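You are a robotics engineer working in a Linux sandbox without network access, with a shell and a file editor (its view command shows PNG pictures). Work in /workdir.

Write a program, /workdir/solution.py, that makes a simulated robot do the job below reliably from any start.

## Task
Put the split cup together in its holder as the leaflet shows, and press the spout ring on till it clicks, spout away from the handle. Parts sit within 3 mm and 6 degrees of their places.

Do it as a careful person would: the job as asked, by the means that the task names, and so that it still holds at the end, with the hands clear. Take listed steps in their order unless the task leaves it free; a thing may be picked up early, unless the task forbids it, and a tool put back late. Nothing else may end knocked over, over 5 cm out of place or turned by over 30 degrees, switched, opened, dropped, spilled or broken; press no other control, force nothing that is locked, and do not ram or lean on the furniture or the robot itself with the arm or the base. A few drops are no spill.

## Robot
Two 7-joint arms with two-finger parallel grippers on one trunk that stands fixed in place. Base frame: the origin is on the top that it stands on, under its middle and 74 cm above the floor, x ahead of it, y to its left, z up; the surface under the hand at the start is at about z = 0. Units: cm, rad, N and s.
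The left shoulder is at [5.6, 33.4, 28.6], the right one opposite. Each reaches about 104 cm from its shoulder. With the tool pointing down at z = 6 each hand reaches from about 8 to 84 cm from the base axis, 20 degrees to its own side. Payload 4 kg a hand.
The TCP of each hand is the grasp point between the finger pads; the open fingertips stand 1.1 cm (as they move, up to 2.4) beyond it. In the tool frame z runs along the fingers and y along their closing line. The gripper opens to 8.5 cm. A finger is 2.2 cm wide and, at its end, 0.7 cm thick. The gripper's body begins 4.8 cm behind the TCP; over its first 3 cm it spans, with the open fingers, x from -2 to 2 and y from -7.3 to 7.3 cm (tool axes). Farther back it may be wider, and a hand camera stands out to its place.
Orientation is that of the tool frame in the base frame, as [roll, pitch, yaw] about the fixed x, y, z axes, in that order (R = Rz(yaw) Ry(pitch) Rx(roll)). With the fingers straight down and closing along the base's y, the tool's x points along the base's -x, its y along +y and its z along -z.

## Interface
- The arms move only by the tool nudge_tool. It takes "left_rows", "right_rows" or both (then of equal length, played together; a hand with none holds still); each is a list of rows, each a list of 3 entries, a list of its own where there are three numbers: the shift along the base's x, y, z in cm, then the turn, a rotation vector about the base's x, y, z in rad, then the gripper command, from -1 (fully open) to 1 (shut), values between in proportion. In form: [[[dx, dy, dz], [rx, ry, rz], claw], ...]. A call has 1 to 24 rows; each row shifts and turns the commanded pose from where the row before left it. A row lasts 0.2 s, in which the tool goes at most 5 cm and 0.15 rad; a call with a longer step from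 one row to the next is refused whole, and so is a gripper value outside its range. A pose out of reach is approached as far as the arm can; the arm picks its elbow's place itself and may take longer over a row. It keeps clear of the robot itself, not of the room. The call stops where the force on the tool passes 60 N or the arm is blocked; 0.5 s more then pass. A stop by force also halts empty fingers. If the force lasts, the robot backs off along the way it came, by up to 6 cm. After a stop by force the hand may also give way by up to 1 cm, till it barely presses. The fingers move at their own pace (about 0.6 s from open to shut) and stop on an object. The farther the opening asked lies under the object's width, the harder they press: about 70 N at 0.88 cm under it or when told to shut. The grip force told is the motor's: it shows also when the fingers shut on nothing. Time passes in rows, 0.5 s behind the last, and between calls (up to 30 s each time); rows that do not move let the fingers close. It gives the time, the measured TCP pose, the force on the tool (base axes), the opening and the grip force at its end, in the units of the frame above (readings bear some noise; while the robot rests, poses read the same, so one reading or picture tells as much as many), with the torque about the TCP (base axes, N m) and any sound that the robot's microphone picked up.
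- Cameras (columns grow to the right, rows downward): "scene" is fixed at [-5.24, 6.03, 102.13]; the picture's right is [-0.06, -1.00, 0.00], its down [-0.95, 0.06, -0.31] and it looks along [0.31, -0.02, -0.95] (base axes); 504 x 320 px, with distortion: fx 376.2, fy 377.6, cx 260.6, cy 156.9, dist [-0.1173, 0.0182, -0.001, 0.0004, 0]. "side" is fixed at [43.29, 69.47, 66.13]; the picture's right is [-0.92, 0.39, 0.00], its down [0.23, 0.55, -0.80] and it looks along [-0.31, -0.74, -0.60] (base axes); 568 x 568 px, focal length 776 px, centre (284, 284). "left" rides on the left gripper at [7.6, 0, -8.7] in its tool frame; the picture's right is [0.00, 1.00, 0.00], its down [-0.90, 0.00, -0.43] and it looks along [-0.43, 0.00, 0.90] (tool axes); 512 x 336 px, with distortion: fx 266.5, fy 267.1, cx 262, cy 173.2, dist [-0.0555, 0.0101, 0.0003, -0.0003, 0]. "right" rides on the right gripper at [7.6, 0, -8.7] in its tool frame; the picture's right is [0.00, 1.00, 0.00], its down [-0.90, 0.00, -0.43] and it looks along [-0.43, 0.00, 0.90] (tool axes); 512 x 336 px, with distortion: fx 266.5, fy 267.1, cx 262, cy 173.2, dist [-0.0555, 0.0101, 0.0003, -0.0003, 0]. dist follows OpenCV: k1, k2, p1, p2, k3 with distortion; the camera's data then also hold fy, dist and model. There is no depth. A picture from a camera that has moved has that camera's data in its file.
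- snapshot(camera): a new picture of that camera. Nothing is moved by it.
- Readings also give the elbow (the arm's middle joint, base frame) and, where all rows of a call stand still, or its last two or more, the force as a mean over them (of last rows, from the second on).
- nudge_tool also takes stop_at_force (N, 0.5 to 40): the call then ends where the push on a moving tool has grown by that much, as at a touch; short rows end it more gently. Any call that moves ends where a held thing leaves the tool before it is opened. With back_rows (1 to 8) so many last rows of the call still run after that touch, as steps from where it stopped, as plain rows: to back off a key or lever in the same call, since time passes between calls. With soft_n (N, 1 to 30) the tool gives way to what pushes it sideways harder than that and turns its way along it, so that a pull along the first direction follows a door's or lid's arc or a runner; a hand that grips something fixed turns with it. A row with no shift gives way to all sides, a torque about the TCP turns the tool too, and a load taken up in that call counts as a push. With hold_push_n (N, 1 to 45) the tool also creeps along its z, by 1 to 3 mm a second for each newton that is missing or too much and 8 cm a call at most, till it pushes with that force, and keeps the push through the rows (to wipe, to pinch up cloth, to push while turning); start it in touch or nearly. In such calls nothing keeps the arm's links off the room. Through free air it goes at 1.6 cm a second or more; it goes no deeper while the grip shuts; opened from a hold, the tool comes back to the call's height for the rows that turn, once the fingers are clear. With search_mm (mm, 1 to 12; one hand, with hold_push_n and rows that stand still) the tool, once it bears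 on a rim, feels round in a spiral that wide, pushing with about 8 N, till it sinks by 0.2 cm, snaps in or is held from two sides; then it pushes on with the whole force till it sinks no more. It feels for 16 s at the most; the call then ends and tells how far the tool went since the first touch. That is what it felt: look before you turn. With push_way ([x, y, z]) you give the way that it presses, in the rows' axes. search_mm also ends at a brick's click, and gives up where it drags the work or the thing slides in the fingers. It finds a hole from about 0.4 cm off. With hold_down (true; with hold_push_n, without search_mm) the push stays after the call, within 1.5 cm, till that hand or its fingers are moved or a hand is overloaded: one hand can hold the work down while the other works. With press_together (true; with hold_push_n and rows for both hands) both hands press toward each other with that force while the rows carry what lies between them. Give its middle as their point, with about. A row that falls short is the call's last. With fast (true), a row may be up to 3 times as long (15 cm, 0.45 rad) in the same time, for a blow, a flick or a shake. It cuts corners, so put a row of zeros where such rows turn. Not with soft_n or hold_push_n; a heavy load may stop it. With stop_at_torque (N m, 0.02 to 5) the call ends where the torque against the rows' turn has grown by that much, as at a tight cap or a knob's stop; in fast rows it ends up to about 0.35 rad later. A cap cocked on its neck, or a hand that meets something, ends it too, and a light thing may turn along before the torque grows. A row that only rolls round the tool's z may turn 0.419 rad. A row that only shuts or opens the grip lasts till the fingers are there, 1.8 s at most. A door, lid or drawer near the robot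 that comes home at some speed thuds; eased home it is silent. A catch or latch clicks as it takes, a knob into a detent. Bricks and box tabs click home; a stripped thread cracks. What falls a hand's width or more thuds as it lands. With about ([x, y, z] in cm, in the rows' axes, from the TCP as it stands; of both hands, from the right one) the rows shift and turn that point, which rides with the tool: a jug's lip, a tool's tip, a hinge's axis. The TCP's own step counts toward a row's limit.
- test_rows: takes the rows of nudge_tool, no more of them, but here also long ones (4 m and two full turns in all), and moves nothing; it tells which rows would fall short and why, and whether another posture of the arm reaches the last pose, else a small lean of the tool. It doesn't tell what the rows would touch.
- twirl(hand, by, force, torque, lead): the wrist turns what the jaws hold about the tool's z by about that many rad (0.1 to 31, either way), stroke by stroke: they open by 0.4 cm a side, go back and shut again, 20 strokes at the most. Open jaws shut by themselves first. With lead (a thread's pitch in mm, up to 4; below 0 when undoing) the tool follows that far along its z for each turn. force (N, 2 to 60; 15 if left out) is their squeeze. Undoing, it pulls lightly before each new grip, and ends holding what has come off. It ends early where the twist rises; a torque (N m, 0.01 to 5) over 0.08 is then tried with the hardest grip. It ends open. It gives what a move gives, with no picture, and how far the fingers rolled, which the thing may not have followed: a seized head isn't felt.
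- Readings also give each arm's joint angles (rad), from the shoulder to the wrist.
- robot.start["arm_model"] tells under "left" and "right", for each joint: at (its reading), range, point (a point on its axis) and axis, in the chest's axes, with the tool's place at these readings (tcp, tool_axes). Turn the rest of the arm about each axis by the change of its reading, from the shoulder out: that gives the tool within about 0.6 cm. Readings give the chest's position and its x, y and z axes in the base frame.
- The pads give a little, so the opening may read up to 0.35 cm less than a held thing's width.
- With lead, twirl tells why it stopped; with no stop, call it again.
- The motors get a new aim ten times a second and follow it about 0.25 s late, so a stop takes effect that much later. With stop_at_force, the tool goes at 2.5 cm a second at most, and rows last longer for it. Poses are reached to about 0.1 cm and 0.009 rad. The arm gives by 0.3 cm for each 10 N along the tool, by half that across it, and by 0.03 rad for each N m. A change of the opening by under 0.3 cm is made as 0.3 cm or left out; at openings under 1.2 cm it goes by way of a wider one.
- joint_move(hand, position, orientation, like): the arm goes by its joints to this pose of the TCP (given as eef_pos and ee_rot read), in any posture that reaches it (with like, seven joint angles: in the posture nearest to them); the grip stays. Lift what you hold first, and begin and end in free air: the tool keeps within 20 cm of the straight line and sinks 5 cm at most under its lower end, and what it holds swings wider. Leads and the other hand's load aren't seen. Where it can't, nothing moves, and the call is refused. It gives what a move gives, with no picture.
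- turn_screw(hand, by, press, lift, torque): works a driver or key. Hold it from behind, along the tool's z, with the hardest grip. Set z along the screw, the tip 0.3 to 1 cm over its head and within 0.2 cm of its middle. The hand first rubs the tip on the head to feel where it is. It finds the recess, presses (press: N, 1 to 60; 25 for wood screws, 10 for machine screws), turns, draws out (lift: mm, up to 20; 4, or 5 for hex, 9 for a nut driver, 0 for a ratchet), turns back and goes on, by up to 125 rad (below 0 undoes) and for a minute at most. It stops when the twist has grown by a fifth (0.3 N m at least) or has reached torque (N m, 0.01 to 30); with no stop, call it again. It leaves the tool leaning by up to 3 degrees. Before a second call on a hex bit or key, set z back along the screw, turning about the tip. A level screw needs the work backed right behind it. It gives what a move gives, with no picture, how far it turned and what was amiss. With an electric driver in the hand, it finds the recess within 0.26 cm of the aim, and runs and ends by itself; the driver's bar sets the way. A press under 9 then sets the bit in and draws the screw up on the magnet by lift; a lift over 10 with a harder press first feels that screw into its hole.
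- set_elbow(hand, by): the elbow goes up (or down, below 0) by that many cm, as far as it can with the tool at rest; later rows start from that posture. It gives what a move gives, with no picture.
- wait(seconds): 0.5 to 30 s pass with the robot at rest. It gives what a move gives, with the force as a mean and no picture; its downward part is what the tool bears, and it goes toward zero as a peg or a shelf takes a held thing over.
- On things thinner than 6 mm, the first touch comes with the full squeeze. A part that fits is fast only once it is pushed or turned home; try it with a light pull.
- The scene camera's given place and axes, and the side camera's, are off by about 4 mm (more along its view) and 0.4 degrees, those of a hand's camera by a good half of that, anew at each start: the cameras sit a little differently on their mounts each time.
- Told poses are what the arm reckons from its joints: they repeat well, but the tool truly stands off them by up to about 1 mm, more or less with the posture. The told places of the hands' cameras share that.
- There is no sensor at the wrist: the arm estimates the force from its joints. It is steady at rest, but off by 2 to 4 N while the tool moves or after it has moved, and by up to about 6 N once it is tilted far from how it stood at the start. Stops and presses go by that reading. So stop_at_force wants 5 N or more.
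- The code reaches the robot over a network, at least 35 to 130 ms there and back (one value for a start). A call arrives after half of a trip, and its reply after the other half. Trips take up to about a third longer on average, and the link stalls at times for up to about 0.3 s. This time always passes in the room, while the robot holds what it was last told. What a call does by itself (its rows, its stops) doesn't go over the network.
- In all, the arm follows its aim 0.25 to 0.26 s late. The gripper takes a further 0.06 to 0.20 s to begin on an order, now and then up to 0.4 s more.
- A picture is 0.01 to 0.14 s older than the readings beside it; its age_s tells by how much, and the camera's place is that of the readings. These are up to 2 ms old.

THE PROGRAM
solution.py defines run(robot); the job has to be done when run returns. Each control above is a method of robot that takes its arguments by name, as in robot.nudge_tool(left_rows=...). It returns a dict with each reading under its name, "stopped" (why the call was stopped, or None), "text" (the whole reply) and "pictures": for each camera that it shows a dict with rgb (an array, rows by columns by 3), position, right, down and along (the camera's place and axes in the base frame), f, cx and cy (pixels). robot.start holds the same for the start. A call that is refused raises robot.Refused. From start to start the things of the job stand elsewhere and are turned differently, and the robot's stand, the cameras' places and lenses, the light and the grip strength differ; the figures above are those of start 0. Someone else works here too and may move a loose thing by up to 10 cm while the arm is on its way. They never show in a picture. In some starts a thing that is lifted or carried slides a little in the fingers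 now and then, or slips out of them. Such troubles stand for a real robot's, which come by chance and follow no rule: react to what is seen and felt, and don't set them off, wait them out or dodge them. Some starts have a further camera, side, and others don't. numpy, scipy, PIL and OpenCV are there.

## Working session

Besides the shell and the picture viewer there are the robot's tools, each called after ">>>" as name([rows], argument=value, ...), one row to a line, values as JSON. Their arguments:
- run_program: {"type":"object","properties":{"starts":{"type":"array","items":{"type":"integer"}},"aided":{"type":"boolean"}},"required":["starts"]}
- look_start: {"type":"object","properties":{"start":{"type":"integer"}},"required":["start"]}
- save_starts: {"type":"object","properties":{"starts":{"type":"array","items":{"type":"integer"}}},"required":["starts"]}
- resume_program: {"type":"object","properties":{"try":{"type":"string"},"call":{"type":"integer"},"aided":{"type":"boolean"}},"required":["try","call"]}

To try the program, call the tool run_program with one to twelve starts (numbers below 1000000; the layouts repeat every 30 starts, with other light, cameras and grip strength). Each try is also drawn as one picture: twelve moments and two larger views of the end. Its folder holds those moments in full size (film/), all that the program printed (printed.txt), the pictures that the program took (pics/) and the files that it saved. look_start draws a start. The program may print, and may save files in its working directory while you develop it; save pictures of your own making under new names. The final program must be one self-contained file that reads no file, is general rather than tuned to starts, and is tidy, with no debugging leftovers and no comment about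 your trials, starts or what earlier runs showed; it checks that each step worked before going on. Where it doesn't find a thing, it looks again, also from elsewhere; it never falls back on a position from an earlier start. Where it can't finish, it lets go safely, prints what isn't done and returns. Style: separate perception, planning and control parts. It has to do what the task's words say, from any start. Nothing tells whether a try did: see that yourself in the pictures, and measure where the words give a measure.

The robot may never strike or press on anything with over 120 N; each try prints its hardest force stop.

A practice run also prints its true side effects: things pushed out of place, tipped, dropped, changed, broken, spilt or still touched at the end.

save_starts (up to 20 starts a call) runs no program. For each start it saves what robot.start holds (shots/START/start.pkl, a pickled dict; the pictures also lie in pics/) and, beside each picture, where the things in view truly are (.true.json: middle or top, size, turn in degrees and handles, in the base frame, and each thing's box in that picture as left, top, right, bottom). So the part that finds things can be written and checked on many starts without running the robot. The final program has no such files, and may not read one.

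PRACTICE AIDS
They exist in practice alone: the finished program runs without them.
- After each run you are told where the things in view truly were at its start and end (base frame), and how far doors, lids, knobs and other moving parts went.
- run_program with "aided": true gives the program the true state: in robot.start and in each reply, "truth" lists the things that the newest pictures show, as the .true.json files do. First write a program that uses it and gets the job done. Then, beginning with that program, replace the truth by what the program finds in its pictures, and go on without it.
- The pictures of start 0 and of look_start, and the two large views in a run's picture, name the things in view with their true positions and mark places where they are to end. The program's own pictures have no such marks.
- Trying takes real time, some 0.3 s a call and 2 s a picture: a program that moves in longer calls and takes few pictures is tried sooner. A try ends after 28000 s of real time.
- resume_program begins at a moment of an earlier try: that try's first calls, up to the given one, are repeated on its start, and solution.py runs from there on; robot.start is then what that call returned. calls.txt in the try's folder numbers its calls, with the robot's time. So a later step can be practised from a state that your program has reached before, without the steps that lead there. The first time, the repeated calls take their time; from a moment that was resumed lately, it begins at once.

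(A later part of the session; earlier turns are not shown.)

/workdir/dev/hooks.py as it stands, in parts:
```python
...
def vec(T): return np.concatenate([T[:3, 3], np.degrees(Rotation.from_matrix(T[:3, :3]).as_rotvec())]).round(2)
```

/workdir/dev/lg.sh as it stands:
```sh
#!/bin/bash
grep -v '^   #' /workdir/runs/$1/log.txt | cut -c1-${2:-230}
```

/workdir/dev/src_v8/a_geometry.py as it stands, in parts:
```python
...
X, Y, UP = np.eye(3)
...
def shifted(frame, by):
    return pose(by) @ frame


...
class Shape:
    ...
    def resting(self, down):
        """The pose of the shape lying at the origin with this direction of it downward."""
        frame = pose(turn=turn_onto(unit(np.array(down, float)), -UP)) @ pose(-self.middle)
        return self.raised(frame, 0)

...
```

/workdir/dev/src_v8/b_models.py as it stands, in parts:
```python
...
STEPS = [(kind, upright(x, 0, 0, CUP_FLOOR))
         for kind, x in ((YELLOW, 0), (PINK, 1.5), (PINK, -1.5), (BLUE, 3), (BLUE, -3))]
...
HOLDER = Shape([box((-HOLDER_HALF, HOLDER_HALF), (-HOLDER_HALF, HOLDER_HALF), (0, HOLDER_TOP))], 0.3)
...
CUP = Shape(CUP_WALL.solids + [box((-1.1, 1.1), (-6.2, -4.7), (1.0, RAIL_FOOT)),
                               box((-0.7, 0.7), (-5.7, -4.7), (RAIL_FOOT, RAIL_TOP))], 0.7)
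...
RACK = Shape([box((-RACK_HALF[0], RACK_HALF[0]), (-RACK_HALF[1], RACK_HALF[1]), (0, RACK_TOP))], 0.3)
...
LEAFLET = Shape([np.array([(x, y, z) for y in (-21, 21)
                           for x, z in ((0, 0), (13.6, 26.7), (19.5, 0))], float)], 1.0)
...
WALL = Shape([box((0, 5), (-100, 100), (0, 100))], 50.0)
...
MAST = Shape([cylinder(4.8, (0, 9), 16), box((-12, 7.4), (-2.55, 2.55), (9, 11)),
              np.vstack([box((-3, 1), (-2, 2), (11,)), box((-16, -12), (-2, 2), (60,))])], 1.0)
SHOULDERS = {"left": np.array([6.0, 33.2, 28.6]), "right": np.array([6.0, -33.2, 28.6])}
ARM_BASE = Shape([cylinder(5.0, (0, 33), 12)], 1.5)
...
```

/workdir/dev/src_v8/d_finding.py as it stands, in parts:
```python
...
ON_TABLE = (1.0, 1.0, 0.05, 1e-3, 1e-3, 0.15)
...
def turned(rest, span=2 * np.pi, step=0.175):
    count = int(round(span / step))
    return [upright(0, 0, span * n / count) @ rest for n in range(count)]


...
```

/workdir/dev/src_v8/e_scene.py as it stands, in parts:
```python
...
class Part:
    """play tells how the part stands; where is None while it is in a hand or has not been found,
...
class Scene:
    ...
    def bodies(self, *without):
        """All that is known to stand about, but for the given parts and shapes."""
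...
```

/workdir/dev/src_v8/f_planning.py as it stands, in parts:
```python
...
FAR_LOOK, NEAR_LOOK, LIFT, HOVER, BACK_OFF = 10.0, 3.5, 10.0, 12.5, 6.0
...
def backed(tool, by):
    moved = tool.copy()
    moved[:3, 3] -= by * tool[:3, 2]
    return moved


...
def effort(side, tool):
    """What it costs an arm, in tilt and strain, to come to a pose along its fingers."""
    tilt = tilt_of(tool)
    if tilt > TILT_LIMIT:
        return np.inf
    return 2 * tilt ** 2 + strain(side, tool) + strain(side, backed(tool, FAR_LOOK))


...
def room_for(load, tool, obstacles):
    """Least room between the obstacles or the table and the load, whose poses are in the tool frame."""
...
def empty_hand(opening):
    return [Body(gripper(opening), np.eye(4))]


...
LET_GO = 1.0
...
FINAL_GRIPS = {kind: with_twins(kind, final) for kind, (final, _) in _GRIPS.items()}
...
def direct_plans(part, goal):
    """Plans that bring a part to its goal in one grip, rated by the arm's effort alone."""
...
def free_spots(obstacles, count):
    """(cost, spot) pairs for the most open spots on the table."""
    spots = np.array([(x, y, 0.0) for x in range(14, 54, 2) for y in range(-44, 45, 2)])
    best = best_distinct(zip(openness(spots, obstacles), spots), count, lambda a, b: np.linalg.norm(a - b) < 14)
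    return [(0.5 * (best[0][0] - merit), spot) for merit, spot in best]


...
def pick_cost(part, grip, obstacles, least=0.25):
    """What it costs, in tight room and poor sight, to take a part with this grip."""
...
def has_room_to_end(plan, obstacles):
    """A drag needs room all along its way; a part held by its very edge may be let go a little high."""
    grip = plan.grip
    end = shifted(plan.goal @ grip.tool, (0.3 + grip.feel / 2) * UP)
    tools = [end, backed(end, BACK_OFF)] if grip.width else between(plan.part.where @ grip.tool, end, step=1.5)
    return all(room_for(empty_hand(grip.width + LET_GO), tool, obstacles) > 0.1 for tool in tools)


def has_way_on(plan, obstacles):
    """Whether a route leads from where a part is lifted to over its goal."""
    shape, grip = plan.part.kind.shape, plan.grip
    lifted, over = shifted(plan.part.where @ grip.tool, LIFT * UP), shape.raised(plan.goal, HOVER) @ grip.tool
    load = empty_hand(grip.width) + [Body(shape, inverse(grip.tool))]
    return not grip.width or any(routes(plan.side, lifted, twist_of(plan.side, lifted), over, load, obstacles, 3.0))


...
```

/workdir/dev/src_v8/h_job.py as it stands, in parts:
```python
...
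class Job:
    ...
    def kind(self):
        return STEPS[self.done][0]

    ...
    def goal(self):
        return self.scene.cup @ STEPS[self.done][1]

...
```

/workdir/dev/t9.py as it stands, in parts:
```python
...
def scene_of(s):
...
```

```bash
cd /workdir; for s in 215 216 226; do echo == $s; dev/lg.sh 037_start$s 210 | grep -E "PLAN|TROUBLE|FOUND|FALLEN|STOPPED" | tail -22; done
```

```text
== 215
PLAN left 11.27 blue divider [ 28.67 -23.25   0.1  -35.48  84.83  35.48] grip 6.9 8.5 0.8 tilt 0.0 0.0 to [ 32.  -20.    0.2]
FALLEN blue divider [206, 206]
FOUND blue divider 0.76 [  35.43  -16.77    0.12  100.58   42.08 -100.57] flat
PLAN left 11.62 blue divider [  35.43  -16.77    0.12  100.58   42.08 -100.57] grip 6.9 8.5 0.9 tilt 0.4 0.4 to [ 32.  -20.    0.2]
FALLEN blue divider [168, 168]
FOUND blue divider 0.73 [  35.48  -16.74    0.13  100.99   41.59 -100.99] flat
PLAN right 11.66 blue divider [  35.48  -16.74    0.13  100.99   41.59 -100.99] grip 7.5 8.5 0.8 tilt 0.0 0.0 to [ 32.  -20.    0.2]
FALLEN blue divider [210, 210]
FOUND blue divider 0.7 [  35.21  -16.47    0.12  101.01   41.58 -101.  ] flat
PLAN right 11.73 blue divider [  35.21  -16.47    0.12  101.01   41.58 -101.  ] grip 7.5 8.5 0.8 tilt 0.0 0.0 to [ 32.  -20.    0.2]
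TROUBLE the blue divider slipped out of the fingers
FALLEN blue divider [343, 343]
FOUND blue divider 0.69 [ 32.16 -24.39   0.08 -68.42  69.84  68.41] flat
PLAN right 11.05 blue divider [ 32.16 -24.39   0.08 -68.42  69.84  68.41] grip 6.9 8.5 0.8 tilt 0.0 0.0 to [ 32.  -20.    0.2]
FALLEN blue divider [193, 193]
FOUND blue divider 0.76 [ 32.12 -24.62   0.11 -69.35  69.24  69.35] flat
PLAN right 11.15 blue divider [ 32.12 -24.62   0.11 -69.35  69.24  69.35] grip 6.9 8.5 0.8 tilt 0.0 0.0 to [ 32.  -20.    0.2]
FALLEN blue divider [167, 167]
FOUND blue divider 0.74 [  36.73  -19.93    0.12 -127.13    0.34  127.13] flat
PLAN left 10.91 blue divider [  36.73  -19.93    0.12 -127.13    0.34  127.13] grip 6.9 8.5 0.8 tilt 0.0 0.0 to [ 32.  -20.    0.2]
TROUBLE the blue divider slipped out of the fingers
STOPPED Traceback (most recent call last):
== 216
PLAN left 11.53 blue divider [ 40.78  22.95   0.17 -34.48  85.12  34.48] grip 6.9 8.5 0.9 tilt 0.4 0.4 to [44.  26.   0.2]
FALLEN blue divider [199, 199]
FOUND blue divider 0.75 [  40.7    22.62    0.15 -100.5   -42.17 -100.5 ] flat
PLAN right 11.57 blue divider [  40.7    22.62    0.15 -100.5   -42.17 -100.5 ] grip 6.9 8.5 0.9 tilt 0.4 0.4 to [44.  26.   0.2]
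FALLEN blue divider [202, 202]
FOUND blue divider 0.73 [ 40.71  22.94   0.14 -35.03  84.97  35.02] flat
PLAN left 11.63 blue divider [ 40.71  22.94   0.14 -35.03  84.97  35.02] grip 7.5 8.5 0.8 tilt 0.0 0.0 to [44.  26.   0.2]
FALLEN blue divider [166, 166]
FOUND blue divider 0.76 [39.42 25.93  0.17  0.34 90.   -0.34] flat
PLAN left 13.29 blue divider [39.42 25.93  0.17  0.34 90.   -0.34] grip 2.4 4.2 0.8 tilt 0.0 0.0 to [44.  26.   0.2]
FALLEN blue divider [171, 171]
FOUND blue divider 0.78 [39.44 26.08  0.17 -0.19 90.    0.19] flat
TROUBLE the blue divider does not come to its place
FALLEN blue divider [404, 404]
FOUND blue divider 0.74 [  39.43   26.06    0.18 -127.16   -0.27 -127.16] flat
PLAN right 13.4 blue divider [  39.43   26.06    0.18 -127.16   -0.27 -127.16] grip 6.9 8.5 0.9 tilt 0.4 0.4 to [ 48.  -40.    0.2]
TROUBLE the right hand has no way to [ 46.1 -41.9   6. ]
FALLEN blue divider [365, 365]
FOUND blue divider 0.83 [ 47.92 -35.19   0.17  69.66  69.03 -69.66] flat
PLAN right 11.09 blue divider [ 47.92 -35.19   0.17  69.66  69.03 -69.66] grip 6.9 8.5 0.8 tilt 0.0 0.0 to [44.  26.   0.2]
TROUBLE the right hand has no way to [44.  22.7  5.7]
STOPPED Traceback (most recent call last):
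== 226
FOUND blue divider 0.76 [ 42.87  29.32   0.15  35.12  84.94 -35.12] flat
PLAN left 10.84 blue divider [ 42.87  29.32   0.15  35.12  84.94 -35.12] grip 6.9 8.5 0.8 tilt 0.0 0.0 to [46.  26.   0.2]
FALLEN blue divider [150, 150]
FOUND blue divider 0.84 [ 41.5   25.91   0.15 127.19  -0.19 127.18] flat
PLAN left 13.83 blue divider [ 41.5   25.91   0.15 127.19  -0.19 127.18] grip 6.9 8.5 0.8 tilt 0.0 0.0 to [46.  26.   0.2]
FALLEN blue divider [146, 146]
FOUND blue divider 0.82 [ 45.98  30.57   0.15  69.88 -68.89  69.89] flat
PLAN left 13.33 blue divider [ 45.98  30.57   0.15  69.88 -68.89  69.89] grip 2.4 4.2 0.8 tilt 0.0 0.0 to [46.  26.   0.2]
FALLEN blue divider [142, 142]
FOUND blue divider 0.84 [  50.85   26.16    0.13  126.77    1.11 -126.77] flat
PLAN left 14.66 blue divider [  50.85   26.16    0.13  126.77    1.11 -126.77] grip 7.5 8.5 0.8 tilt 0.0 0.0 to [46.  26.   0.2]
FALLEN blue divider [147, 147]
FOUND blue divider 0.83 [41.48 26.14  0.16 -0.14 90.    0.13] flat
PLAN left 14.6 blue divider [41.48 26.14  0.16 -0.14 90.    0.13] grip 7.5 8.5 0.8 tilt 0.0 0.0 to [46.  26.   0.2]
FALLEN blue divider [148, 148]
FOUND blue divider 0.82 [41.44 26.18  0.16  0.59 90.   -0.6 ] flat
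PLAN left 14.79 blue divider [41.44 26.18  0.16  0.59 90.   -0.6 ] grip 7.5 8.5 1.2 tilt 0.8 0.8 to [46.  26.   0.2]
FALLEN blue divider [145, 145]
FOUND blue divider 0.83 [41.53 26.03  0.16 -1.02 90.    1.01] flat
PLAN left 14.8 blue divider [41.53 26.03  0.16 -1.02 90.    1.01] grip 2.4 4.2 0.8 tilt 0.0 0.0 to [46.  26.   0.2]
TROUBLE the blue divider slipped out of the fingers
STOPPED Traceback (most recent call last):
```

```bash
cd /workdir; cat src/a_geometry.py src/b_models.py; cat dev/t7.py | head -40
```

```text
"""Assemble the split cup: five dividers, the handle, then the spout ring.

Units are cm, rad and N. Poses are 4 x 4 matrices in the base frame, unless named otherwise.
The file has five parts: geometry, perception, planning, control and the job itself.
"""
import heapq
from collections import namedtuple
from contextlib import suppress
from dataclasses import dataclass
from functools import lru_cache
from itertools import islice, product

import cv2
import numpy as np
from scipy.ndimage import gaussian_filter, map_coordinates
from scipy.spatial import ConvexHull
from scipy.spatial.transform import Rotation

# =====================================================================================
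# Geometry
# =====================================================================================

X, Y, UP = np.eye(3)


def pose(at=(0, 0, 0), turn=(0, 0, 0)):
    matrix = np.eye(4)
    matrix[:3, :3] = Rotation.from_rotvec(turn).as_matrix()
    matrix[:3, 3] = at
    return matrix


def upright(x, y, yaw, z=0.0):
    return pose((x, y, z), (0, 0, yaw))


def shifted(frame, by):
    return pose(by) @ frame


def at_height(frame, z):
    return shifted(frame, UP * (z - frame[2, 3]))


def nudged(frame, change):
    """The pose shifted by change[:3] and turned about its own origin by change[3:]."""
    return pose(frame[:3, 3] + change[:3], change[3:]) @ pose(-frame[:3, 3]) @ frame


def apply(frame, points):
    return np.asarray(points, float) @ frame[:3, :3].T + frame[:3, 3]


def inverse(frame):
    return np.linalg.inv(frame)


def wrap(angle):
    return (angle + np.pi) % (2 * np.pi) - np.pi


def unit(vectors):
    return vectors / (np.linalg.norm(vectors, axis=-1, keepdims=True) + 1e-12)


def turn_between(a, b):
    """Rotation vector, in the outer frame, that takes pose a's axes to pose b's."""
    return Rotation.from_matrix(b[:3, :3] @ a[:3, :3].T).as_rotvec()


def turn_onto(way, onto):
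    """The shortest rotation vector that takes one direction to another."""
    axis = np.cross(way, onto)
    return np.arctan2(np.linalg.norm(axis), np.dot(way, onto)) * unit(axis + 1e-9 * Y)


def gap_between(a, b):
    """Distance and angle between two poses."""
    return np.linalg.norm(a[:3, 3] - b[:3, 3]), np.linalg.norm(turn_between(a, b))


def are_close(a, b, distance, angle):
    return bool(np.all(np.less(gap_between(a, b), (distance, angle))))


def box(xs, ys, zs, bevel=0.0):
    """Corners of a box, with all edges bevelled if asked."""
    corners = np.array([(x, y, z) for x in xs for y in ys for z in zs], float)
    if not bevel:
        return corners
    inward = np.sign(corners.mean(0) - corners) * bevel
    return np.vstack([corners + inward * (1 - axis) for axis in np.eye(3)])


def revolve(profile, angles):
    """Corners of the solid swept by (radius, z) points over the angles."""
    return np.array([(r * np.cos(a), r * np.sin(a), z) for r, z in profile for a in angles])


def cylinder(radius, zs, sides=24):
    return revolve([(radius, z) for z in zs], np.arange(sides) * 2 * np.pi / sides)


class Shape:
    """A union of convex solids, with sample points along its edges."""

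    def __init__(self, solids, spacing=0.25):
        self.solids, self.corners = solids, np.vstack(solids)
        self.low, self.high = self.corners.min(0), self.corners.max(0)
        self.middle = (self.low + self.high) / 2
        self.radius = np.linalg.norm(self.corners - self.middle, axis=1).max()
        faces, samples = [], []
        for solid in solids:
            hull = ConvexHull(solid)
            faces.append(np.unique(hull.equations.round(6), axis=0))
            samples += self._edge_samples(hull, spacing)
        self.planes = np.tile([0.0, 0.0, 0.0, -1e3], (len(faces), max(map(len, faces)), 1))
        for padded, planes in zip(self.planes, faces):
            padded[:len(planes)] = planes
        samples = np.array(samples)
        beside = samples[:, 0] + 0.01 * unit(samples[:, 2] + samples[:, 3])
        samples = samples[self.distance(beside) > 1e-3]
        self.points, self.tangents, self.normals_a, self.normals_b = samples.transpose(1, 0, 2)
        self.feelers = np.vstack([self.points, np.unique(self.corners.round(1), axis=0)])

    @staticmethod
    def _edge_samples(hull, spacing):
        samples = []
        for i, neighbours in enumerate(hull.neighbors):
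            for k, j in enumerate(neighbours):
                first, second = hull.equations[i, :3], hull.equations[j, :3]
                if j < i or first @ second > 0.9999:
                    continue
                a, b = hull.points[np.delete(hull.simplices[i], k)]
                count = int(np.linalg.norm(b - a) / spacing + 0.3)
                samples += [(a + (b - a) * (n + 0.5) / count, unit(b - a), first, second)
                            for n in range(count)]
        return samples

    def distance(self, points):
        """Signed distance of points from the shape; too small rather than too large."""
        heights = self.planes[..., :3] @ np.transpose(points) + self.planes[..., 3:]
        return heights.max(1).min(0)

    def nearest(self, points, limit):
        """The least distance of the points from the shape, up to the limit."""
        near = points[np.all((points > self.low - limit) & (points < self.high + limit), 1)]
        return min(limit, self.distance(near).min()) if len(near) else limit

    def first_hit(self, eye, points, margin=0.0):
        """Where rays from the eye through the points enter the shape (1 is at the point)."""
        rays, hits = points - eye, np.full(len(points), np.inf)
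        miss = np.linalg.norm(np.cross(unit(rays), self.middle - eye), axis=1)
        near = np.flatnonzero(miss < self.radius + 2 * margin + 0.01)
        start = (self.planes[..., :3] @ eye + self.planes[..., 3] - margin)[..., None]
        for some in np.array_split(near, len(near) // 1000 + 1):
            slope = self.planes[..., :3] @ rays[some].T
            slope[np.abs(slope) < 1e-9] = 1e-9
            crossing = -start / slope
            enter = np.where(slope < 0, crossing, 0).max(1)
            leave = np.where(slope > 0, crossing, np.inf).min(1)
            hits[some] = np.where(enter < leave, enter, np.inf).min(0)
        return hits

    def underside(self, frame):
        """Height of the shape's lowest point at this pose."""
        return (self.corners @ frame[2, :3]).min() + frame[2, 3]

    def raised(self, frame, z):
        """The pose moved up or down until the shape's lowest point is at height z."""
        return shifted(frame, UP * (z - self.underside(frame)))

    def resting(self, down):
        """The pose of the shape lying at the origin with this direction of it downward."""
        frame = pose(turn=turn_onto(unit(np.array(down, float)), -UP)) @ pose(-self.middle)
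        return self.raised(frame, 0)

    def outline(self, eye, pixel_angle):
        """Points of the silhouette seen from the eye, and the way out of the shape at each."""
        sight = eye - self.points
        on = (np.sum(sight * self.normals_a, 1) > 0) != (np.sum(sight * self.normals_b, 1) > 0)
        points, sight = self.points[on], sight[on]
        out = unit(np.cross(sight, self.tangents[on]))
        out *= np.sign(np.sum(out * (self.normals_a + self.normals_b)[on], 1))[:, None]
        pixel = out * np.linalg.norm(sight, axis=1)[:, None] * pixel_angle
        free = np.abs(np.sum(unit(sight) * self.tangents[on], 1)) < 0.97
        for pixels in (0.15, 2.5):
            free[free] = np.isinf(self.first_hit(eye, (points + pixels * pixel)[free]))
        return points[free], self.tangents[on][free], out[free]


# A shape at a place.
Body = namedtuple("Body", "shape frame colour", defaults=(None,))


# --- The parts. Each one's origin is at the middle of its underside, z up. ------------

HOLDER_HALF, HOLDER_TOP = 7.2, 2.0
CUP_RADIUS, CUP_FLOOR, CUP_RIM = 5.0, 1.0, 8.6
RIM_MIDDLE, RAIL_FOOT, RAIL_TOP = 4.82, 2.8, 7.6
RING_RESTS, RING_HOME = 8.0, 7.8
DIVIDER_BODY, DIVIDER_TOP, TAB_WIDTH = 7.5, 9.5, 2.4
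DIVIDER_WIDTHS = {"yellow": 9.3, "pink": 8.7, "blue": 6.9}
HANDLE_TOP = 4.8
RING_SKIRT, RING_DECK, RING_TOP, COLLAR = 0.76, 1.0, 2.39, (4.32, 4.63)


def divider_shape(width):
    """Flat across x; the tab stands on the middle of the upper edge."""
    sides, half = (-0.15, 0.15), TAB_WIDTH / 2
    tab = [(half, DIVIDER_BODY), (half, DIVIDER_TOP - 0.4), (half - 0.4, DIVIDER_TOP)]
    return Shape([box(sides, (-width / 2, width / 2), (0, DIVIDER_BODY)),
                  np.array([(x, s * y, z) for x in sides for s in (-1, 1) for y, z in tab])], 0.2)


def handle_shape():
    """The T-slot opens toward -y; the loop stands out toward +y."""
    tall = (0, HANDLE_TOP)
    solids = [box((-1.1, 1.1), (-1.5, -1.1), tall),
              box((-0.68, 0.68), (-1.3, 2.0), (0, 0.8), 0.1),
              box((-0.68, 0.68), (-1.3, 2.0), (HANDLE_TOP - 0.8, HANDLE_TOP), 0.1),
              box((-0.7, 0.7), (1.08, 2.19), tall, 0.14)]
    for side in (-1, 1):
        solids += [box((side * 0.76, side * 1.1), (-2.19, -1.4), tall),
                   box((side * 0.35, side * 1.1), (-2.19, -1.92), tall)]
    return Shape(solids, 0.12)


def ring_shape():
    """A skirt, a deck and a collar; the spout points toward -y through a gap in the collar."""
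    angles = np.linspace(-np.pi / 2, 1.5 * np.pi, 49)
    solids = []
    for n in range(48):
        sector = angles[n:n + 2]
        solids.append(revolve([(5.1, 0), (5.36, 0), (5.36, RING_DECK), (5.1, RING_DECK)], sector))
        solids.append(revolve([(r, z) for r in (COLLAR[0], 5.15) for z in (RING_SKIRT, RING_DECK)], sector))
        if 3 <= n < 45:
            solids.append(revolve([(r, z) for r in COLLAR for z in (RING_SKIRT, RING_TOP)], sector))
    wall = [(1.62, -4.0, 1.0), (1.87, -4.25, 1.0), (1.62, -4.0, RING_TOP), (1.87, -4.25, RING_TOP),
            (0.75, -7.0, 2.0), (1.0, -7.0, 2.0), (0.75, -7.0, RING_TOP), (1.0, -7.0, RING_TOP)]
    floor = [(1.7, -4.14, 0.9), (1.7, -4.14, 1.15), (0.9, -7.0, 2.0), (0.9, -7.0, 2.1)]
    mirror = np.array([-1, 1, 1])
    return Shape(solids + [np.array(wall), wall * mirror, np.vstack([floor, floor * mirror])], 0.3)


@dataclass(eq=False)
class Kind:
    """A sort of part. Its underside meets the cup at the height entry; below guided it is in its guide.

    twins are the turns that leave it looking the same, downs the directions in which it can rest.
    """
    name: str
    shape: Shape
    colour: str
    entry: float
    guided: float
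    twins: list
    downs: list

    def apart(self, a, b):
        """How far the part at pose a is from covering itself at pose b."""
        corners = self.shape.corners
        return min(np.linalg.norm(apply(a @ twin, corners) - apply(b, corners), axis=1).max()
                   for twin in self.twins)


YELLOW, PINK, BLUE = DIVIDERS = [
    Kind(f"{colour} divider", divider_shape(width), colour, CUP_RIM, 7.55, [pose(), pose(turn=np.pi * UP)], [X, -X])
    for colour, width in DIVIDER_WIDTHS.items()]
HANDLE = Kind("handle", handle_shape(), "teal", RAIL_TOP, 7.0, [pose(), pose(HANDLE_TOP * UP, np.pi * Y)],
              [-UP, UP, -Y, 0.13 * Y + X, 0.13 * Y - X])
RING = Kind("spout ring", ring_shape(), "teal", CUP_RIM, 8.2, [pose()], [-UP])

# The leaflet's steps: each part with its pose in the cup, whose rail faces -y.
STEPS = [(kind, upright(x, 0, 0, CUP_FLOOR))
         for kind, x in ((YELLOW, 0), (PINK, 1.5), (PINK, -1.5), (BLUE, 3), (BLUE, -3))]
STEPS += [(HANDLE, upright(0, -7.3, np.pi, RAIL_FOOT)), (RING, upright(0, 0, np.pi, RING_RESTS))]

HOLDER = Shape([box((-HOLDER_HALF, HOLDER_HALF), (-HOLDER_HALF, HOLDER_HALF), (0, HOLDER_TOP))], 0.3)
CUP_WALL = Shape([revolve([(r, z) for r in (4.65, CUP_RADIUS) for z in (HOLDER_TOP, CUP_RIM)], (a, a + np.pi / 12))
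                  for a in np.arange(24) * np.pi / 12], 0.7)
CUP = Shape(CUP_WALL.solids + [box((-1.1, 1.1), (-6.2, -4.7), (1.0, RAIL_FOOT)),
                               box((-0.7, 0.7), (-5.7, -4.7), (RAIL_FOOT, RAIL_TOP))], 0.7)
RACK_HALF, RACK_TOP, RACK_FLOOR = (8.2, 5.4), 2.6, 0.6
RACK = Shape([box((-RACK_HALF[0], RACK_HALF[0]), (-RACK_HALF[1], RACK_HALF[1]), (0, RACK_TOP))], 0.3)
RACK_SLOTS = 3.2 * np.arange(-2, 3)

# The leaflet's origin is the middle of its foot; the sheet leans back toward +x.
LEAFLET_SLOPE = np.array([np.cos(1.1), 0, np.sin(1.1)])
LEAFLET = Shape([np.array([(x, y, z) for y in (-21, 21)
                           for x, z in ((0, 0), (13.6, 26.7), (19.5, 0))], float)], 1.0)

# The arms keep before the leaflet's back and within SIDE_LIMIT to either side, as if walls stood there.
# A wall's origin is on its face.
SIDE_LIMIT = 65.0
WALL = Shape([box((0, 5), (-100, 100), (0, 100))], 50.0)
SIDES = [Body(WALL, upright(0, side * SIDE_LIMIT, side * np.pi / 2)) for side in (-1, 1)]
MAST = Shape([cylinder(4.8, (0, 9), 16), box((-12, 7.4), (-2.55, 2.55), (9, 11)),
              np.vstack([box((-3, 1), (-2, 2), (11,)), box((-16, -12), (-2, 2), (60,))])], 1.0)
SHOULDERS = {"left": np.array([6.0, 33.2, 28.6]), "right": np.array([6.0, -33.2, 28.6])}
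ARM_BASE = Shape([cylinder(5.0, (0, 33), 12)], 1.5)
ROBOT = [Body(MAST, np.eye(4))] + [Body(ARM_BASE, pose(at * (1, 1, 0))) for at in SHOULDERS.values()]


# --- The gripper, in the tool frame. ---------------------------------------------------

FULL_OPENING = 8.5


def fingertip(opening):
    """How far the fingertips stand beyond the TCP; they swing out on their links as they shut."""
    return np.sqrt(5.7 ** 2 - (opening / 2 - 0.5) ** 2) - 3.2


def finger_solids(opening):
    tip, half = fingertip(opening), opening / 2
    elbow = 5.9 + 0.17 * opening
    solids = []
    for side in (-1, 1):
        solids += [box((-1.1, 1.1), (side * half, side * (half + 0.7)), (tip - 3.8, tip)),
                   box((-0.8, 0.8), (side * half, side * (half + 1.3)), (tip - 3.8, tip - 0.6))]
        links = [(half, tip - 3.8), (half + 1.4, tip - 3.8), (half + 3.1, tip - 4.6),
                 (elbow, tip - 9.2), (0.6, -8.0)]
        solids.append(np.array([(x, side * y, z) for x in (-1.9, 1.9) for y, z in links]))
    return solids


@lru_cache(maxsize=None)
def _gripper(opening):
    return Shape(finger_solids(opening) + [
        box((-2, 2), (-4.3, 4.3), (-10, -4.8)), cylinder(4.0, (-26, -9.5), 8), cylinder(6.0, (-36, -26), 8),
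        box((3, 10), (-1.8, 1.8), (-12.5, -7.8)), box((3, 8.3), (-4.5, 4.5), (-18.5, -12.5)),
        box((-5.4, -3), (-1.8, 1.8), (-12.5, -8.2))], 0.6)


def gripper(opening):
    """The whole hand with its cameras and wrist."""
    return _gripper(round(float(np.clip(opening, 0, FULL_OPENING)), 1))
from p0 import *
def vec(T): return np.concatenate([T[:3, 3], np.degrees(Rotation.from_matrix(T[:3, :3]).as_rotvec())]).round(2)
def tr(s):
    out={'div':[]}
    for t in TR.truth(s):
        c=t['centre']; a=np.radians(t['yaw']); n=t['name']
        if 'leaflet' in n: out['leaflet']=upright(c[0],c[1],a+np.pi/2)@pose((-9.65,0,0))
        elif 'split' in n: out['cup']=upright(c[0],c[1]+0.6,0)
        elif 'rack' in n: out['rack']=upright(c[0],c[1],a+np.pi/2)
        elif 'handle' in n: out['handle']=upright(c[0],c[1],a)
        elif 'ring' in n: out['ring']=upright(c[0],c[1],a)@pose((0,0.8,0))
        else: out['div'].append(({'wide':'yellow','medium':'pink','narrow':'blue'}[n.split()[0]],upright(c[0],c[1],a,0.6)))
    return out
def err(a,b,sym=1):
    if a is None or b is None: return '  NONE '
    d=inverse(b)@a; return '%.1f/%.0f'%(np.linalg.norm(d[:2,3]),np.degrees(wrap(sym*yaw_of(d))/sym))
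def survey_views(s):
    d=[d for d in glob.glob(f'../runs/0*_start{s}') if d.split('/')[-1][:3] in ('008','009','010')][0]
    return [lv(f) for f in sorted(glob.glob(d+'/pics/*.png')) if '000_' not in f and 'scene' not in f]
if __name__=='__main__':
  for s in map(int,sys.argv[1:]):
    T=tr(s); views=survey_views(s); t=time.time(); ts=[]
    leaf=find_leaflet(views); ts.append(time.time()-t)
    others=[(MAST,np.eye(4))]+([(LEAFLET,leaf)] if leaf is not None else [])
    cup=find_cup(views,others); ts.append(time.time()-t)
    others+=[(CUP,cup),(HOLDER,cup)]
    rack=find_rack(views,others); ts.append(time.time()-t)
    dv={c:find_racked(views,rack,c) for c in DIVIDERS}; ts.append(time.time()-t)
    ring=find_resting(views,RING,'teal',turned(np.eye(4)),8,others); ts.append(time.time()-t)
    handle=find_resting(views,HANDLE,'teal',turned(np.eye(4)),2,others); ts.append(time.time()-t)
    print(s,'leaf',err(leaf,T['leaflet']),'cup',err(cup,T['cup']),'rack',err(rack,T.get('rack'),2),'ring',err(ring[0][1],T['ring']),[round(float(m),2) for m,_ in ring],'handle',err(handle[0][1],T['handle']),[round(float(m),2) for m,_ in handle],
      ' '.join(c[0]+':'+','.join('%.2f'%m for m,_ in v[:3])+'(%.1f)'%max(min(np.linalg.norm(f[:2,3]-p[:2,3]) for cc,p in T['div'] if cc==c) for _,f in v[:1+(c!='yellow')]) for c,v in dv.items()),np.diff([0]+ts).round(1),flush=True)
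```

```bash
cd /workdir/dev; cat > t30.py <<'E'
from t9 import *
# flat divider at a free spot with k dividers placed: which filter kills the direct plans?
for lay in (5,6,16):
  for k in (0,1,2,3,4):
    sc=scene_of(lay); ps=sc.parts
    for n in range(k): ps[n].where=sc.cup@STEPS[n][1]; ps[n].placed=True
    p=ps[k]; goal=sc.cup@STEPS[k][1]; obs=sc.bodies(p)
    cnt=np.zeros(4,int); best=None
    for cost,(x,y,_) in free_spots(obs,3)[:1]:
      for down in p.kind.downs[:1]:
        for rest in turned(p.kind.shape.resting(down),step=np.pi/4):
            there=Part(p.kind,ON_TABLE,shifted(rest,(x,y,0)))
            for pl in direct_plans(there,goal):
                cnt[0]+=1
                if not np.isfinite(pick_cost(there,pl.grip,obs)): continue
                cnt[1]+=1
                if not has_room_to_end(pl,obs): continue
                cnt[2]+=1
                if has_way_on(pl,obs): cnt[3]+=1
    print(lay,k,p.kind.name,cnt,flush=True)
E
time python3 t30.py
```

```text
5 0 yellow divider [60  7  0  0]
5 1 pink divider [60  7  0  0]
5 2 pink divider [60  7  0  0]
5 3 blue divider [60  7  0  0]
5 4 blue divider [60  7  2  2]
6 0 yellow divider [70  7  2  2]
6 1 pink divider [70  7  2  2]
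6 2 pink divider [70  7  4  4]
6 3 blue divider [70  7  0  0]
6 4 blue divider [70  7  4  4]
16 0 yellow divider [61  2  0  0]
16 1 pink divider [61  2  0  0]
16 2 pink divider [61  6  4  4]
16 3 blue divider [61  6  0  0]
16 4 blue divider [61  6  6  6]
real	0m6.359s
user	0m5.871s
sys	0m0.324s
```

```bash
cd /workdir; cat src/e_scene.py; cat dev/e8.py
```

```text
# --- What is known about the table. ----------------------------------------------------

# How far the cup may seem to shift and turn between views, and a part in the tool's axes.
CUP_PLAY = (0.08, 0.08, 0.08, 0.002, 0.002, 0.004)
GRIP_PLAY = (0.2, 0.08, 0.5, 0.02, 0.06, 0.05)

# Ways in which a part may have moved in the fingers: how far down, and round the closing line.
SLIDES = [(0, 0), (0.7, 0), (1.4, 0), (0, 0.12), (0, -0.12), (0, 0.25), (0, -0.25)]


@dataclass(eq=False)
class Part:
    """play tells how the part stands; where is None while it is in a hand or has not been found,
    and near is then a point near which it got lost."""
    kind: Kind
    play: tuple
    where: np.ndarray = None
    placed: bool = False
    near: np.ndarray = None

    def lose(self, near=None):
        self.near = near if self.where is None else self.where[:3, 3]
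        self.where, self.play, self.placed = None, ASKEW, False


class Scene:
    def __init__(self):
        self.leaflet = self.cup = self.rack = None
        self.parts = [Part(kind, IN_RACK if kind in DIVIDERS else ON_TABLE) for kind, _ in STEPS]

    def bodies(self, *without):
        """All that is known to stand about, but for the given parts and shapes."""
        things = [Body(LEAFLET, self.leaflet), Body(HOLDER, self.cup, "wood"), Body(CUP, self.cup),
                  Body(RACK, self.rack, "wood")]
        if self.leaflet is not None:
            things.append(Body(WALL, pose(apply(self.leaflet, LEAFLET.corners)[:, 0].max() * X)))
        things += [Body(part.kind.shape, part.where, part.kind.colour)
                   for part in self.parts if part not in without]
        return ROBOT + SIDES + [body for body in things if body.frame is not None and body.shape not in without]

    def loose(self, kind=None):
        return [part for part in self.parts if not part.placed and kind in (None, part.kind)]

    def find_parts(self, views):
        """Find the rack, the dividers in it and the parts that rest on the table; others count as lost."""
        rack = find_rack(views, self.bodies(RACK, *self.loose()))
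        self.rack = self.rack if rack is None else rack
        for kind in DIVIDERS if self.rack is not None else []:
            parts = sorted(self.loose(kind), key=lambda part: part.play is not IN_RACK)
            for part, (merit, frame) in zip(parts, find_racked(views, self.rack, kind) if parts else []):
                if merit > (0.12 if part.play is IN_RACK else 0.45):
                    part.where, part.play = frame, IN_RACK
                elif part.play is IN_RACK:
                    part.lose()
        for part in reversed(self.loose()):
            if part.play is not IN_RACK:
                merit, frame = self._search(part, views) if part.play is ON_TABLE else (0, None)
                if merit < 0.3:
                    part.lose(part.near)
                else:
                    part.where = frame

    def _search(self, part, views, near=None):
        """Look for a part that rests as it did, but may have been shifted and turned."""
        kind = part.kind
        rest = np.eye(4) if part.where is None else shifted(part.where, part.where[:3, 3] * (-1, -1, 0))
        found = find_resting(views, kind.shape, kind.colour, turned(rest), self.bodies(part), near)
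        return fit_part(kind, views, found[0][1], ON_TABLE, self.bodies(part)) if found else (0.0, None)

    def find_lost(self, part, views, point, goal=None):
        """Look for a part at its goal, then near a point, lying any way round; False if it is not there."""
        kind, others = part.kind, self.bodies(part)
        fits = [] if goal is None else [(*fit_part(kind, views, goal, IN_CUP, others), ASKEW)]
        if fits: log("ATGOAL", round(float(fits[0][0]), 2), vec(inverse(goal) @ fits[0][1]))  # DEV
        if not fits or fits[0][0] < 0.55:
            frame = find_fallen(views, kind, point, others)
            rest = settled(kind, frame)
            frame, play = (frame, ASKEW) if rest is None else (rest, ON_TABLE)
            fits.append((*fit_part(kind, views, frame, play, others), play))
        merit, frame, play = max(fits, key=lambda fit: fit[0])
        log("FOUND", kind.name, round(float(merit), 2), vec(frame), "flat" if play is ON_TABLE else "askew")  # DEV
        twins = [body.frame for body in others if body.shape is kind.shape]
        if merit < 0.4 or any(kind.apart(frame, twin) < 2.0 for twin in twins):
            return False
        part.where, part.play = frame, play
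        return True

    def follow_part(self, part, view, search):
        """Bring a part's pose up to date from a close view; False if it is not seen there."""
        fits = [fit_part(part.kind, [view], part.where, part.play, self.bodies(part))]
        if search and part.play is ON_TABLE and fits[0][0] < 0.6:
            fits.append(self._search(part, [view], part.where[:3, 3]))
        merit, frame = max(fits, key=lambda pair: pair[0])
        log("FOLLOW", part.kind.name, [round(float(m), 2) for m, _ in fits], vec(frame), "was", vec(part.where))  # DEV
        if merit > 0.33:
            part.where = frame
        return merit > 0.33

    def sight_held(self, view, cup, kind, held, opening):
        """One view of a held part over the cup: the cup's pose, the part's pose in the tool, whether
        the holder stands where it should, and whether the part was seen."""
        pivot = pose((0, 0, fingertip(opening) - 0.6))
        others = self.bodies(HOLDER) + [Body(kind.shape, view.tool @ held)]
        rim_others = [body for body in others if body.shape is not CUP]
        models = [Outline(HOLDER, "wood", others), Rim(rim_others),
                  Outline(kind.shape, kind.colour, self.bodies(CUP))]

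        def place(x):
            moved = cup @ pose(x[:3], x[3:6])
            slid = view.tool @ pivot @ pose(x[6:9], x[9:]) @ inverse(pivot) @ held
            return [(moved, view.camera), (moved, view.camera), (slid, view.camera)]

        fit = None
        for slide, swing in SLIDES:
            start = np.concatenate([np.zeros(6), -slide * view.tool[2, :3], swing * Y])
            other = Fit([(model, view) for model in models], place, CUP_PLAY + GRIP_PLAY, start=start)
            if fit is None or other.support[2] > fit.support[2] + 0.03:
                fit = other
            if fit.support[2] > 0.8:
                break
        log("AIM", vec(inverse(fit.places[0][0]) @ fit.places[2][0]), "x", fit.x, fit.support.round(2), fit.count, slide, swing)  # DEV
        in_place = fit.expected[0] < 40 or fit.support[:2].max() > 0.3
        return fit.places[0][0], inverse(view.tool) @ fit.places[2][0], in_place, fit.support[2] > 0.42

    def sight_ring(self, ring, view, frame):
        """How far the ring lies beside this pose on the cup, or None if it is not seen there."""
        merit, seen = fit_part(RING, [view], frame, IN_CUP, self.bodies(ring, CUP))
        log("RING", round(merit, 2), vec(inverse(frame) @ seen))  # DEV
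        return np.clip(seen[:3, 3] - frame[:3, 3], -0.25, 0.25) * (1, 1, 0) if merit > 0.33 else None

    def sight_placed(self, part, view, frame):
        """Whether the view shows a part at this pose on the cup."""
        others = self.bodies(part, CUP) + [Body(CUP_WALL, self.cup)]
        share = view.shows(Body(part.kind.shape, frame, part.kind.colour), others)
        log("PLACED", part.kind.name, round(share, 2))  # DEV
        return share > 0.55

# injected slips (dev): open the fingers for a moment in mid carry
import random
_follow0, _pick0, _init0 = Hand.follow, Job.pick, Job.__init__
_D = dict(left=None)
def _init(self, robot):
    _init0(self, robot)
    rnd = _D['rnd'] = random.Random(int(robot.start['pictures']['scene']['rgb'].sum()))
    _D['steps'] = set(rnd.sample(range(5), 2)) | ({5} if rnd.random() < 0.6 else set()) | ({6} if rnd.random() < 0.3 else set())
def _pick(self, plan):
    if self.done in _D['steps']:
        _D['steps'].discard(self.done); _D['left'] = _D['rnd'].randint(10, 21)
        log("WILLDROP", _D['left'])
    _pick0(self, plan)
def _follow(self, path, **o):
    if _D['left'] is not None and self.part is not None:
        if _D['left'] < len(path):
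            k = _D['left']; _D['left'] = None
            rows = self._rows(path[:k + 4])
            for r in rows[k:]: r[2] = 1 - 2 * (self.opening + 1.0) / FULL_OPENING
            if len(rows) > 24: self.link.call("nudge_tool", **{self.side + "_rows": rows[:-24]})
            self.claw = rows[-1][2]
            self.link.call("nudge_tool", **{self.side + "_rows": rows[-24:]})
            self.aim = self.tool; self.part = None
            raise Trouble("DROPPED")
        _D['left'] -= len(path)
    return _follow0(self, path, **o)
Hand.follow, Job.pick, Job.__init__ = _follow, _pick, _init
```

```bash
cd /workdir/dev; cat > t31.py <<'E'
from t9 import *
import collections
def name(b,sc):
    for n,s in dict(LEAFLET=LEAFLET,HOLDER=HOLDER,CUP=CUP,RACK=RACK,WALL=WALL,MAST=MAST,ARM=ARM_BASE).items():
        if b.shape is s: return n
    return b.colour
for lay in map(int,sys.argv[1:]):
  for k in (0,3):
    sc=scene_of(lay); ps=sc.parts
    for n in range(k): ps[n].where=sc.cup@STEPS[n][1]; ps[n].placed=True
    p=ps[k]; goal=sc.cup@STEPS[k][1]; obs=sc.bodies(p)
    print(lay,k,'cup',vec(sc.cup)[:2],'leaf',vec(sc.leaflet)[[0,1,5]],'spots',[(round(c,1),s[:2].tolist()) for c,s in free_spots(obs,3)])
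    for gi,grip in enumerate(FINAL_GRIPS[p.kind]):
        if not grip.feel or gi%2: continue
        for tw in p.kind.twins:
            end=goal@tw@grip.tool
            e=shifted(end,(0.3+grip.feel/2)*UP)
            rooms=[(min(room_for(empty_hand(grip.width+LET_GO),t,[o]) for t in (e,backed(e,BACK_OFF))),name(o,sc)) for o in obs]
            print('   way',end[:3,2].round(2),'camx',end[:3,0].round(2),'eff',[round(effort(s,end),1) for s in SHOULDERS],[(round(float(r),2),n) for r,n in sorted(rooms)[:2]])
E
python3 t31.py 5 16
```

```text
5 0 cup [30.  0.] leaf [44.75  7.5   0.  ] spots [(np.float64(0.0), [32.0, -20.0]), (np.float64(0.4), [46.0, -26.0]), (np.float64(0.4), [34.0, -34.0])]
   way [ 0.76  0.   -0.64] camx [-0.64  0.   -0.76] eff [np.float64(inf), np.float64(inf)] [(-2.0, 'MAST'), (1.1, 'CUP')]
   way [-0.76  0.   -0.64] camx [ 0.64 -0.   -0.76] eff [np.float64(1.6), np.float64(1.6)] [(-2.48, 'WALL'), (-1.36, 'LEAFLET')]
   way [ 0.76  0.   -0.64] camx [0.64 0.   0.76] eff [np.float64(inf), np.float64(inf)] [(-2.0, 'MAST'), (1.1, 'CUP')]
   way [-0.76  0.   -0.64] camx [-0.64  0.    0.76] eff [np.float64(2.8), np.float64(2.8)] [(-2.48, 'WALL'), (-1.08, 'LEAFLET')]
   way [ 0.7   0.   -0.72] camx [-0.72  0.   -0.7 ] eff [np.float64(inf), np.float64(inf)] [(-0.22, 'MAST'), (1.17, 'CUP')]
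   way [-0.7   0.   -0.72] camx [ 0.72 -0.   -0.7 ] eff [np.float64(1.2), np.float64(1.2)] [(-2.12, 'WALL'), (0.92, 'LEAFLET')]
   way [ 0.7   0.   -0.72] camx [0.72 0.   0.7 ] eff [np.float64(inf), np.float64(inf)] [(-0.22, 'MAST'), (1.17, 'CUP')]
   way [-0.7   0.   -0.72] camx [-0.72  0.    0.7 ] eff [np.float64(2.4), np.float64(2.4)] [(-2.12, 'WALL'), (1.17, 'CUP')]
   way [ 0.62  0.   -0.78] camx [-0.78  0.   -0.62] eff [np.float64(inf), np.float64(inf)] [(1.41, 'CUP'), (3.0, 'ARM')]
   way [-0.62  0.   -0.78] camx [ 0.78 -0.   -0.62] eff [np.float64(0.9), np.float64(0.9)] [(0.75, 'WALL'), (1.41, 'CUP')]
   way [ 0.62  0.   -0.78] camx [0.78 0.   0.62] eff [np.float64(inf), np.float64(inf)] [(1.41, 'CUP'), (3.0, 'ARM')]
   way [-0.62  0.   -0.78] camx [-0.78  0.    0.62] eff [np.float64(2.0), np.float64(2.0)] [(0.75, 'WALL'), (1.41, 'CUP')]
5 3 cup [30.  0.] leaf [44.75  7.5   0.  ] spots [(np.float64(0.0), [32.0, -20.0]), (np.float64(0.4), [46.0, -26.0]), (np.float64(0.4), [34.0, -34.0])]
   way [ 0.76  0.   -0.64] camx [-0.64  0.   -0.76] eff [np.float64(inf), np.float64(inf)] [(-0.74, 'MAST'), (0.5, 'pink')]
   way [-0.76  0.   -0.64] camx [ 0.64 -0.   -0.76] eff [np.float64(1.9), np.float64(1.9)] [(-3.26, 'LEAFLET'), (-2.47, 'WALL')]
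   way [ 0.76  0.   -0.64] camx [0.64 0.   0.76] eff [np.float64(inf), np.float64(inf)] [(-0.74, 'MAST'), (0.5, 'pink')]
   way [-0.76  0.   -0.64] camx [-0.64  0.    0.76] eff [np.float64(2.9), np.float64(2.9)] [(-2.47, 'WALL'), (-1.01, 'LEAFLET')]
   way [ 0.7   0.   -0.72] camx [-0.72  0.   -0.7 ] eff [np.float64(inf), np.float64(inf)] [(0.5, 'pink'), (0.5, 'yellow')]
   way [-0.7   0.   -0.72] camx [ 0.72 -0.   -0.7 ] eff [np.float64(1.3), np.float64(1.3)] [(-2.33, 'WALL'), (-1.61, 'LEAFLET')]
   way [ 0.7   0.   -0.72] camx [0.72 0.   0.7 ] eff [np.float64(inf), np.float64(inf)] [(0.5, 'pink'), (0.5, 'yellow')]
   way [-0.7   0.   -0.72] camx [-0.72  0.    0.7 ] eff [np.float64(2.5), np.float64(2.5)] [(-2.33, 'WALL'), (-0.08, 'LEAFLET')]
   way [ 0.62  0.   -0.78] camx [-0.78  0.   -0.62] eff [np.float64(inf), np.float64(inf)] [(0.5, 'pink'), (0.5, 'yellow')]
   way [-0.62  0.   -0.78] camx [ 0.78 -0.   -0.62] eff [np.float64(0.9), np.float64(0.9)] [(-2.25, 'WALL'), (0.23, 'LEAFLET')]
   way [ 0.62  0.   -0.78] camx [0.78 0.   0.62] eff [np.float64(inf), np.float64(inf)] [(0.5, 'pink'), (0.5, 'yellow')]
   way [-0.62  0.   -0.78] camx [-0.78  0.    0.62] eff [np.float64(2.1), np.float64(2.1)] [(-2.25, 'WALL'), (1.11, 'CUP')]
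16 0 cup [25. -5.] leaf [40.57 -5.73 -4.  ] spots [(np.float64(0.0), [46.0, 26.0]), (np.float64(0.1), [34.0, 36.0]), (np.float64(0.4), [46.0, -40.0])]
   way [ 0.76  0.   -0.64] camx [-0.64  0.   -0.76] eff [np.float64(inf), np.float64(inf)] [(-2.69, 'MAST'), (1.1, 'CUP')]
   way [-0.76  0.   -0.64] camx [ 0.64 -0.   -0.76] eff [np.float64(1.5), np.float64(1.5)] [(-2.39, 'WALL'), (-0.83, 'LEAFLET')]
   way [ 0.76  0.   -0.64] camx [0.64 0.   0.76] eff [np.float64(inf), np.float64(inf)] [(-2.69, 'MAST'), (1.1, 'CUP')]
   way [-0.76  0.   -0.64] camx [-0.64  0.    0.76] eff [np.float64(2.3), np.float64(2.9)] [(-2.39, 'WALL'), (-0.47, 'LEAFLET')]
   way [ 0.7   0.   -0.72] camx [-0.72  0.   -0.7 ] eff [np.float64(inf), np.float64(inf)] [(-2.11, 'MAST'), (1.17, 'CUP')]
   way [-0.7   0.   -0.72] camx [ 0.72 -0.   -0.7 ] eff [np.float64(1.2), np.float64(1.2)] [(0.12, 'WALL'), (1.17, 'CUP')]
   way [ 0.7   0.   -0.72] camx [0.72 0.   0.7 ] eff [np.float64(inf), np.float64(inf)] [(-2.11, 'MAST'), (1.17, 'CUP')]
   way [-0.7   0.   -0.72] camx [-0.72  0.    0.7 ] eff [np.float64(1.9), np.float64(2.5)] [(0.12, 'WALL'), (1.17, 'CUP')]
   way [ 0.62  0.   -0.78] camx [-0.78  0.   -0.62] eff [np.float64(inf), np.float64(inf)] [(-0.08, 'MAST'), (1.41, 'CUP')]
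   way [-0.62  0.   -0.78] camx [ 0.78 -0.   -0.62] eff [np.float64(0.9), np.float64(0.9)] [(1.41, 'CUP'), (2.99, 'WALL')]
   way [ 0.62  0.   -0.78] camx [0.78 0.   0.62] eff [np.float64(inf), np.float64(inf)] [(-0.08, 'MAST'), (1.41, 'CUP')]
   way [-0.62  0.   -0.78] camx [-0.78  0.    0.62] eff [np.float64(1.5), np.float64(2.1)] [(1.41, 'CUP'), (2.99, 'WALL')]
16 3 cup [25. -5.] leaf [40.57 -5.73 -4.  ] spots [(np.float64(0.0), [46.0, 26.0]), (np.float64(0.1), [34.0, 36.0]), (np.float64(0.4), [46.0, -40.0])]
   way [ 0.76  0.   -0.64] camx [-0.64  0.   -0.76] eff [np.float64(inf), np.float64(inf)] [(-2.34, 'MAST'), (0.5, 'pink')]
   way [-0.76  0.   -0.64] camx [ 0.64 -0.   -0.76] eff [np.float64(1.6), np.float64(1.5)] [(-2.57, 'LEAFLET'), (-2.5, 'WALL')]
   way [ 0.76  0.   -0.64] camx [0.64 0.   0.76] eff [np.float64(inf), np.float64(inf)] [(-2.34, 'MAST'), (0.5, 'pink')]
   way [-0.76  0.   -0.64] camx [-0.64  0.    0.76] eff [np.float64(2.4), np.float64(3.0)] [(-2.5, 'WALL'), (-1.66, 'LEAFLET')]
   way [ 0.7   0.   -0.72] camx [-0.72  0.   -0.7 ] eff [np.float64(inf), np.float64(inf)] [(-0.73, 'MAST'), (0.5, 'pink')]
   way [-0.7   0.   -0.72] camx [ 0.72 -0.   -0.7 ] eff [np.float64(1.2), np.float64(1.2)] [(-2.43, 'WALL'), (-1.0, 'LEAFLET')]
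   way [ 0.7   0.   -0.72] camx [0.72 0.   0.7 ] eff [np.float64(inf), np.float64(inf)] [(-0.73, 'MAST'), (0.5, 'pink')]
   way [-0.7   0.   -0.72] camx [-0.72  0.    0.7 ] eff [np.float64(2.0), np.float64(2.6)] [(-2.43, 'WALL'), (0.35, 'LEAFLET')]
   way [ 0.62  0.   -0.78] camx [-0.78  0.   -0.62] eff [np.float64(inf), np.float64(inf)] [(0.5, 'pink'), (0.5, 'yellow')]
   way [-0.62  0.   -0.78] camx [ 0.78 -0.   -0.62] eff [np.float64(0.9), np.float64(0.9)] [(-0.01, 'WALL'), (0.91, 'LEAFLET')]
   way [ 0.62  0.   -0.78] camx [0.78 0.   0.62] eff [np.float64(inf), np.float64(inf)] [(0.5, 'pink'), (0.5, 'yellow')]
   way [-0.62  0.   -0.78] camx [-0.78  0.    0.62] eff [np.float64(1.7), np.float64(2.2)] [(-0.01, 'WALL'), (1.11, 'CUP')]
```

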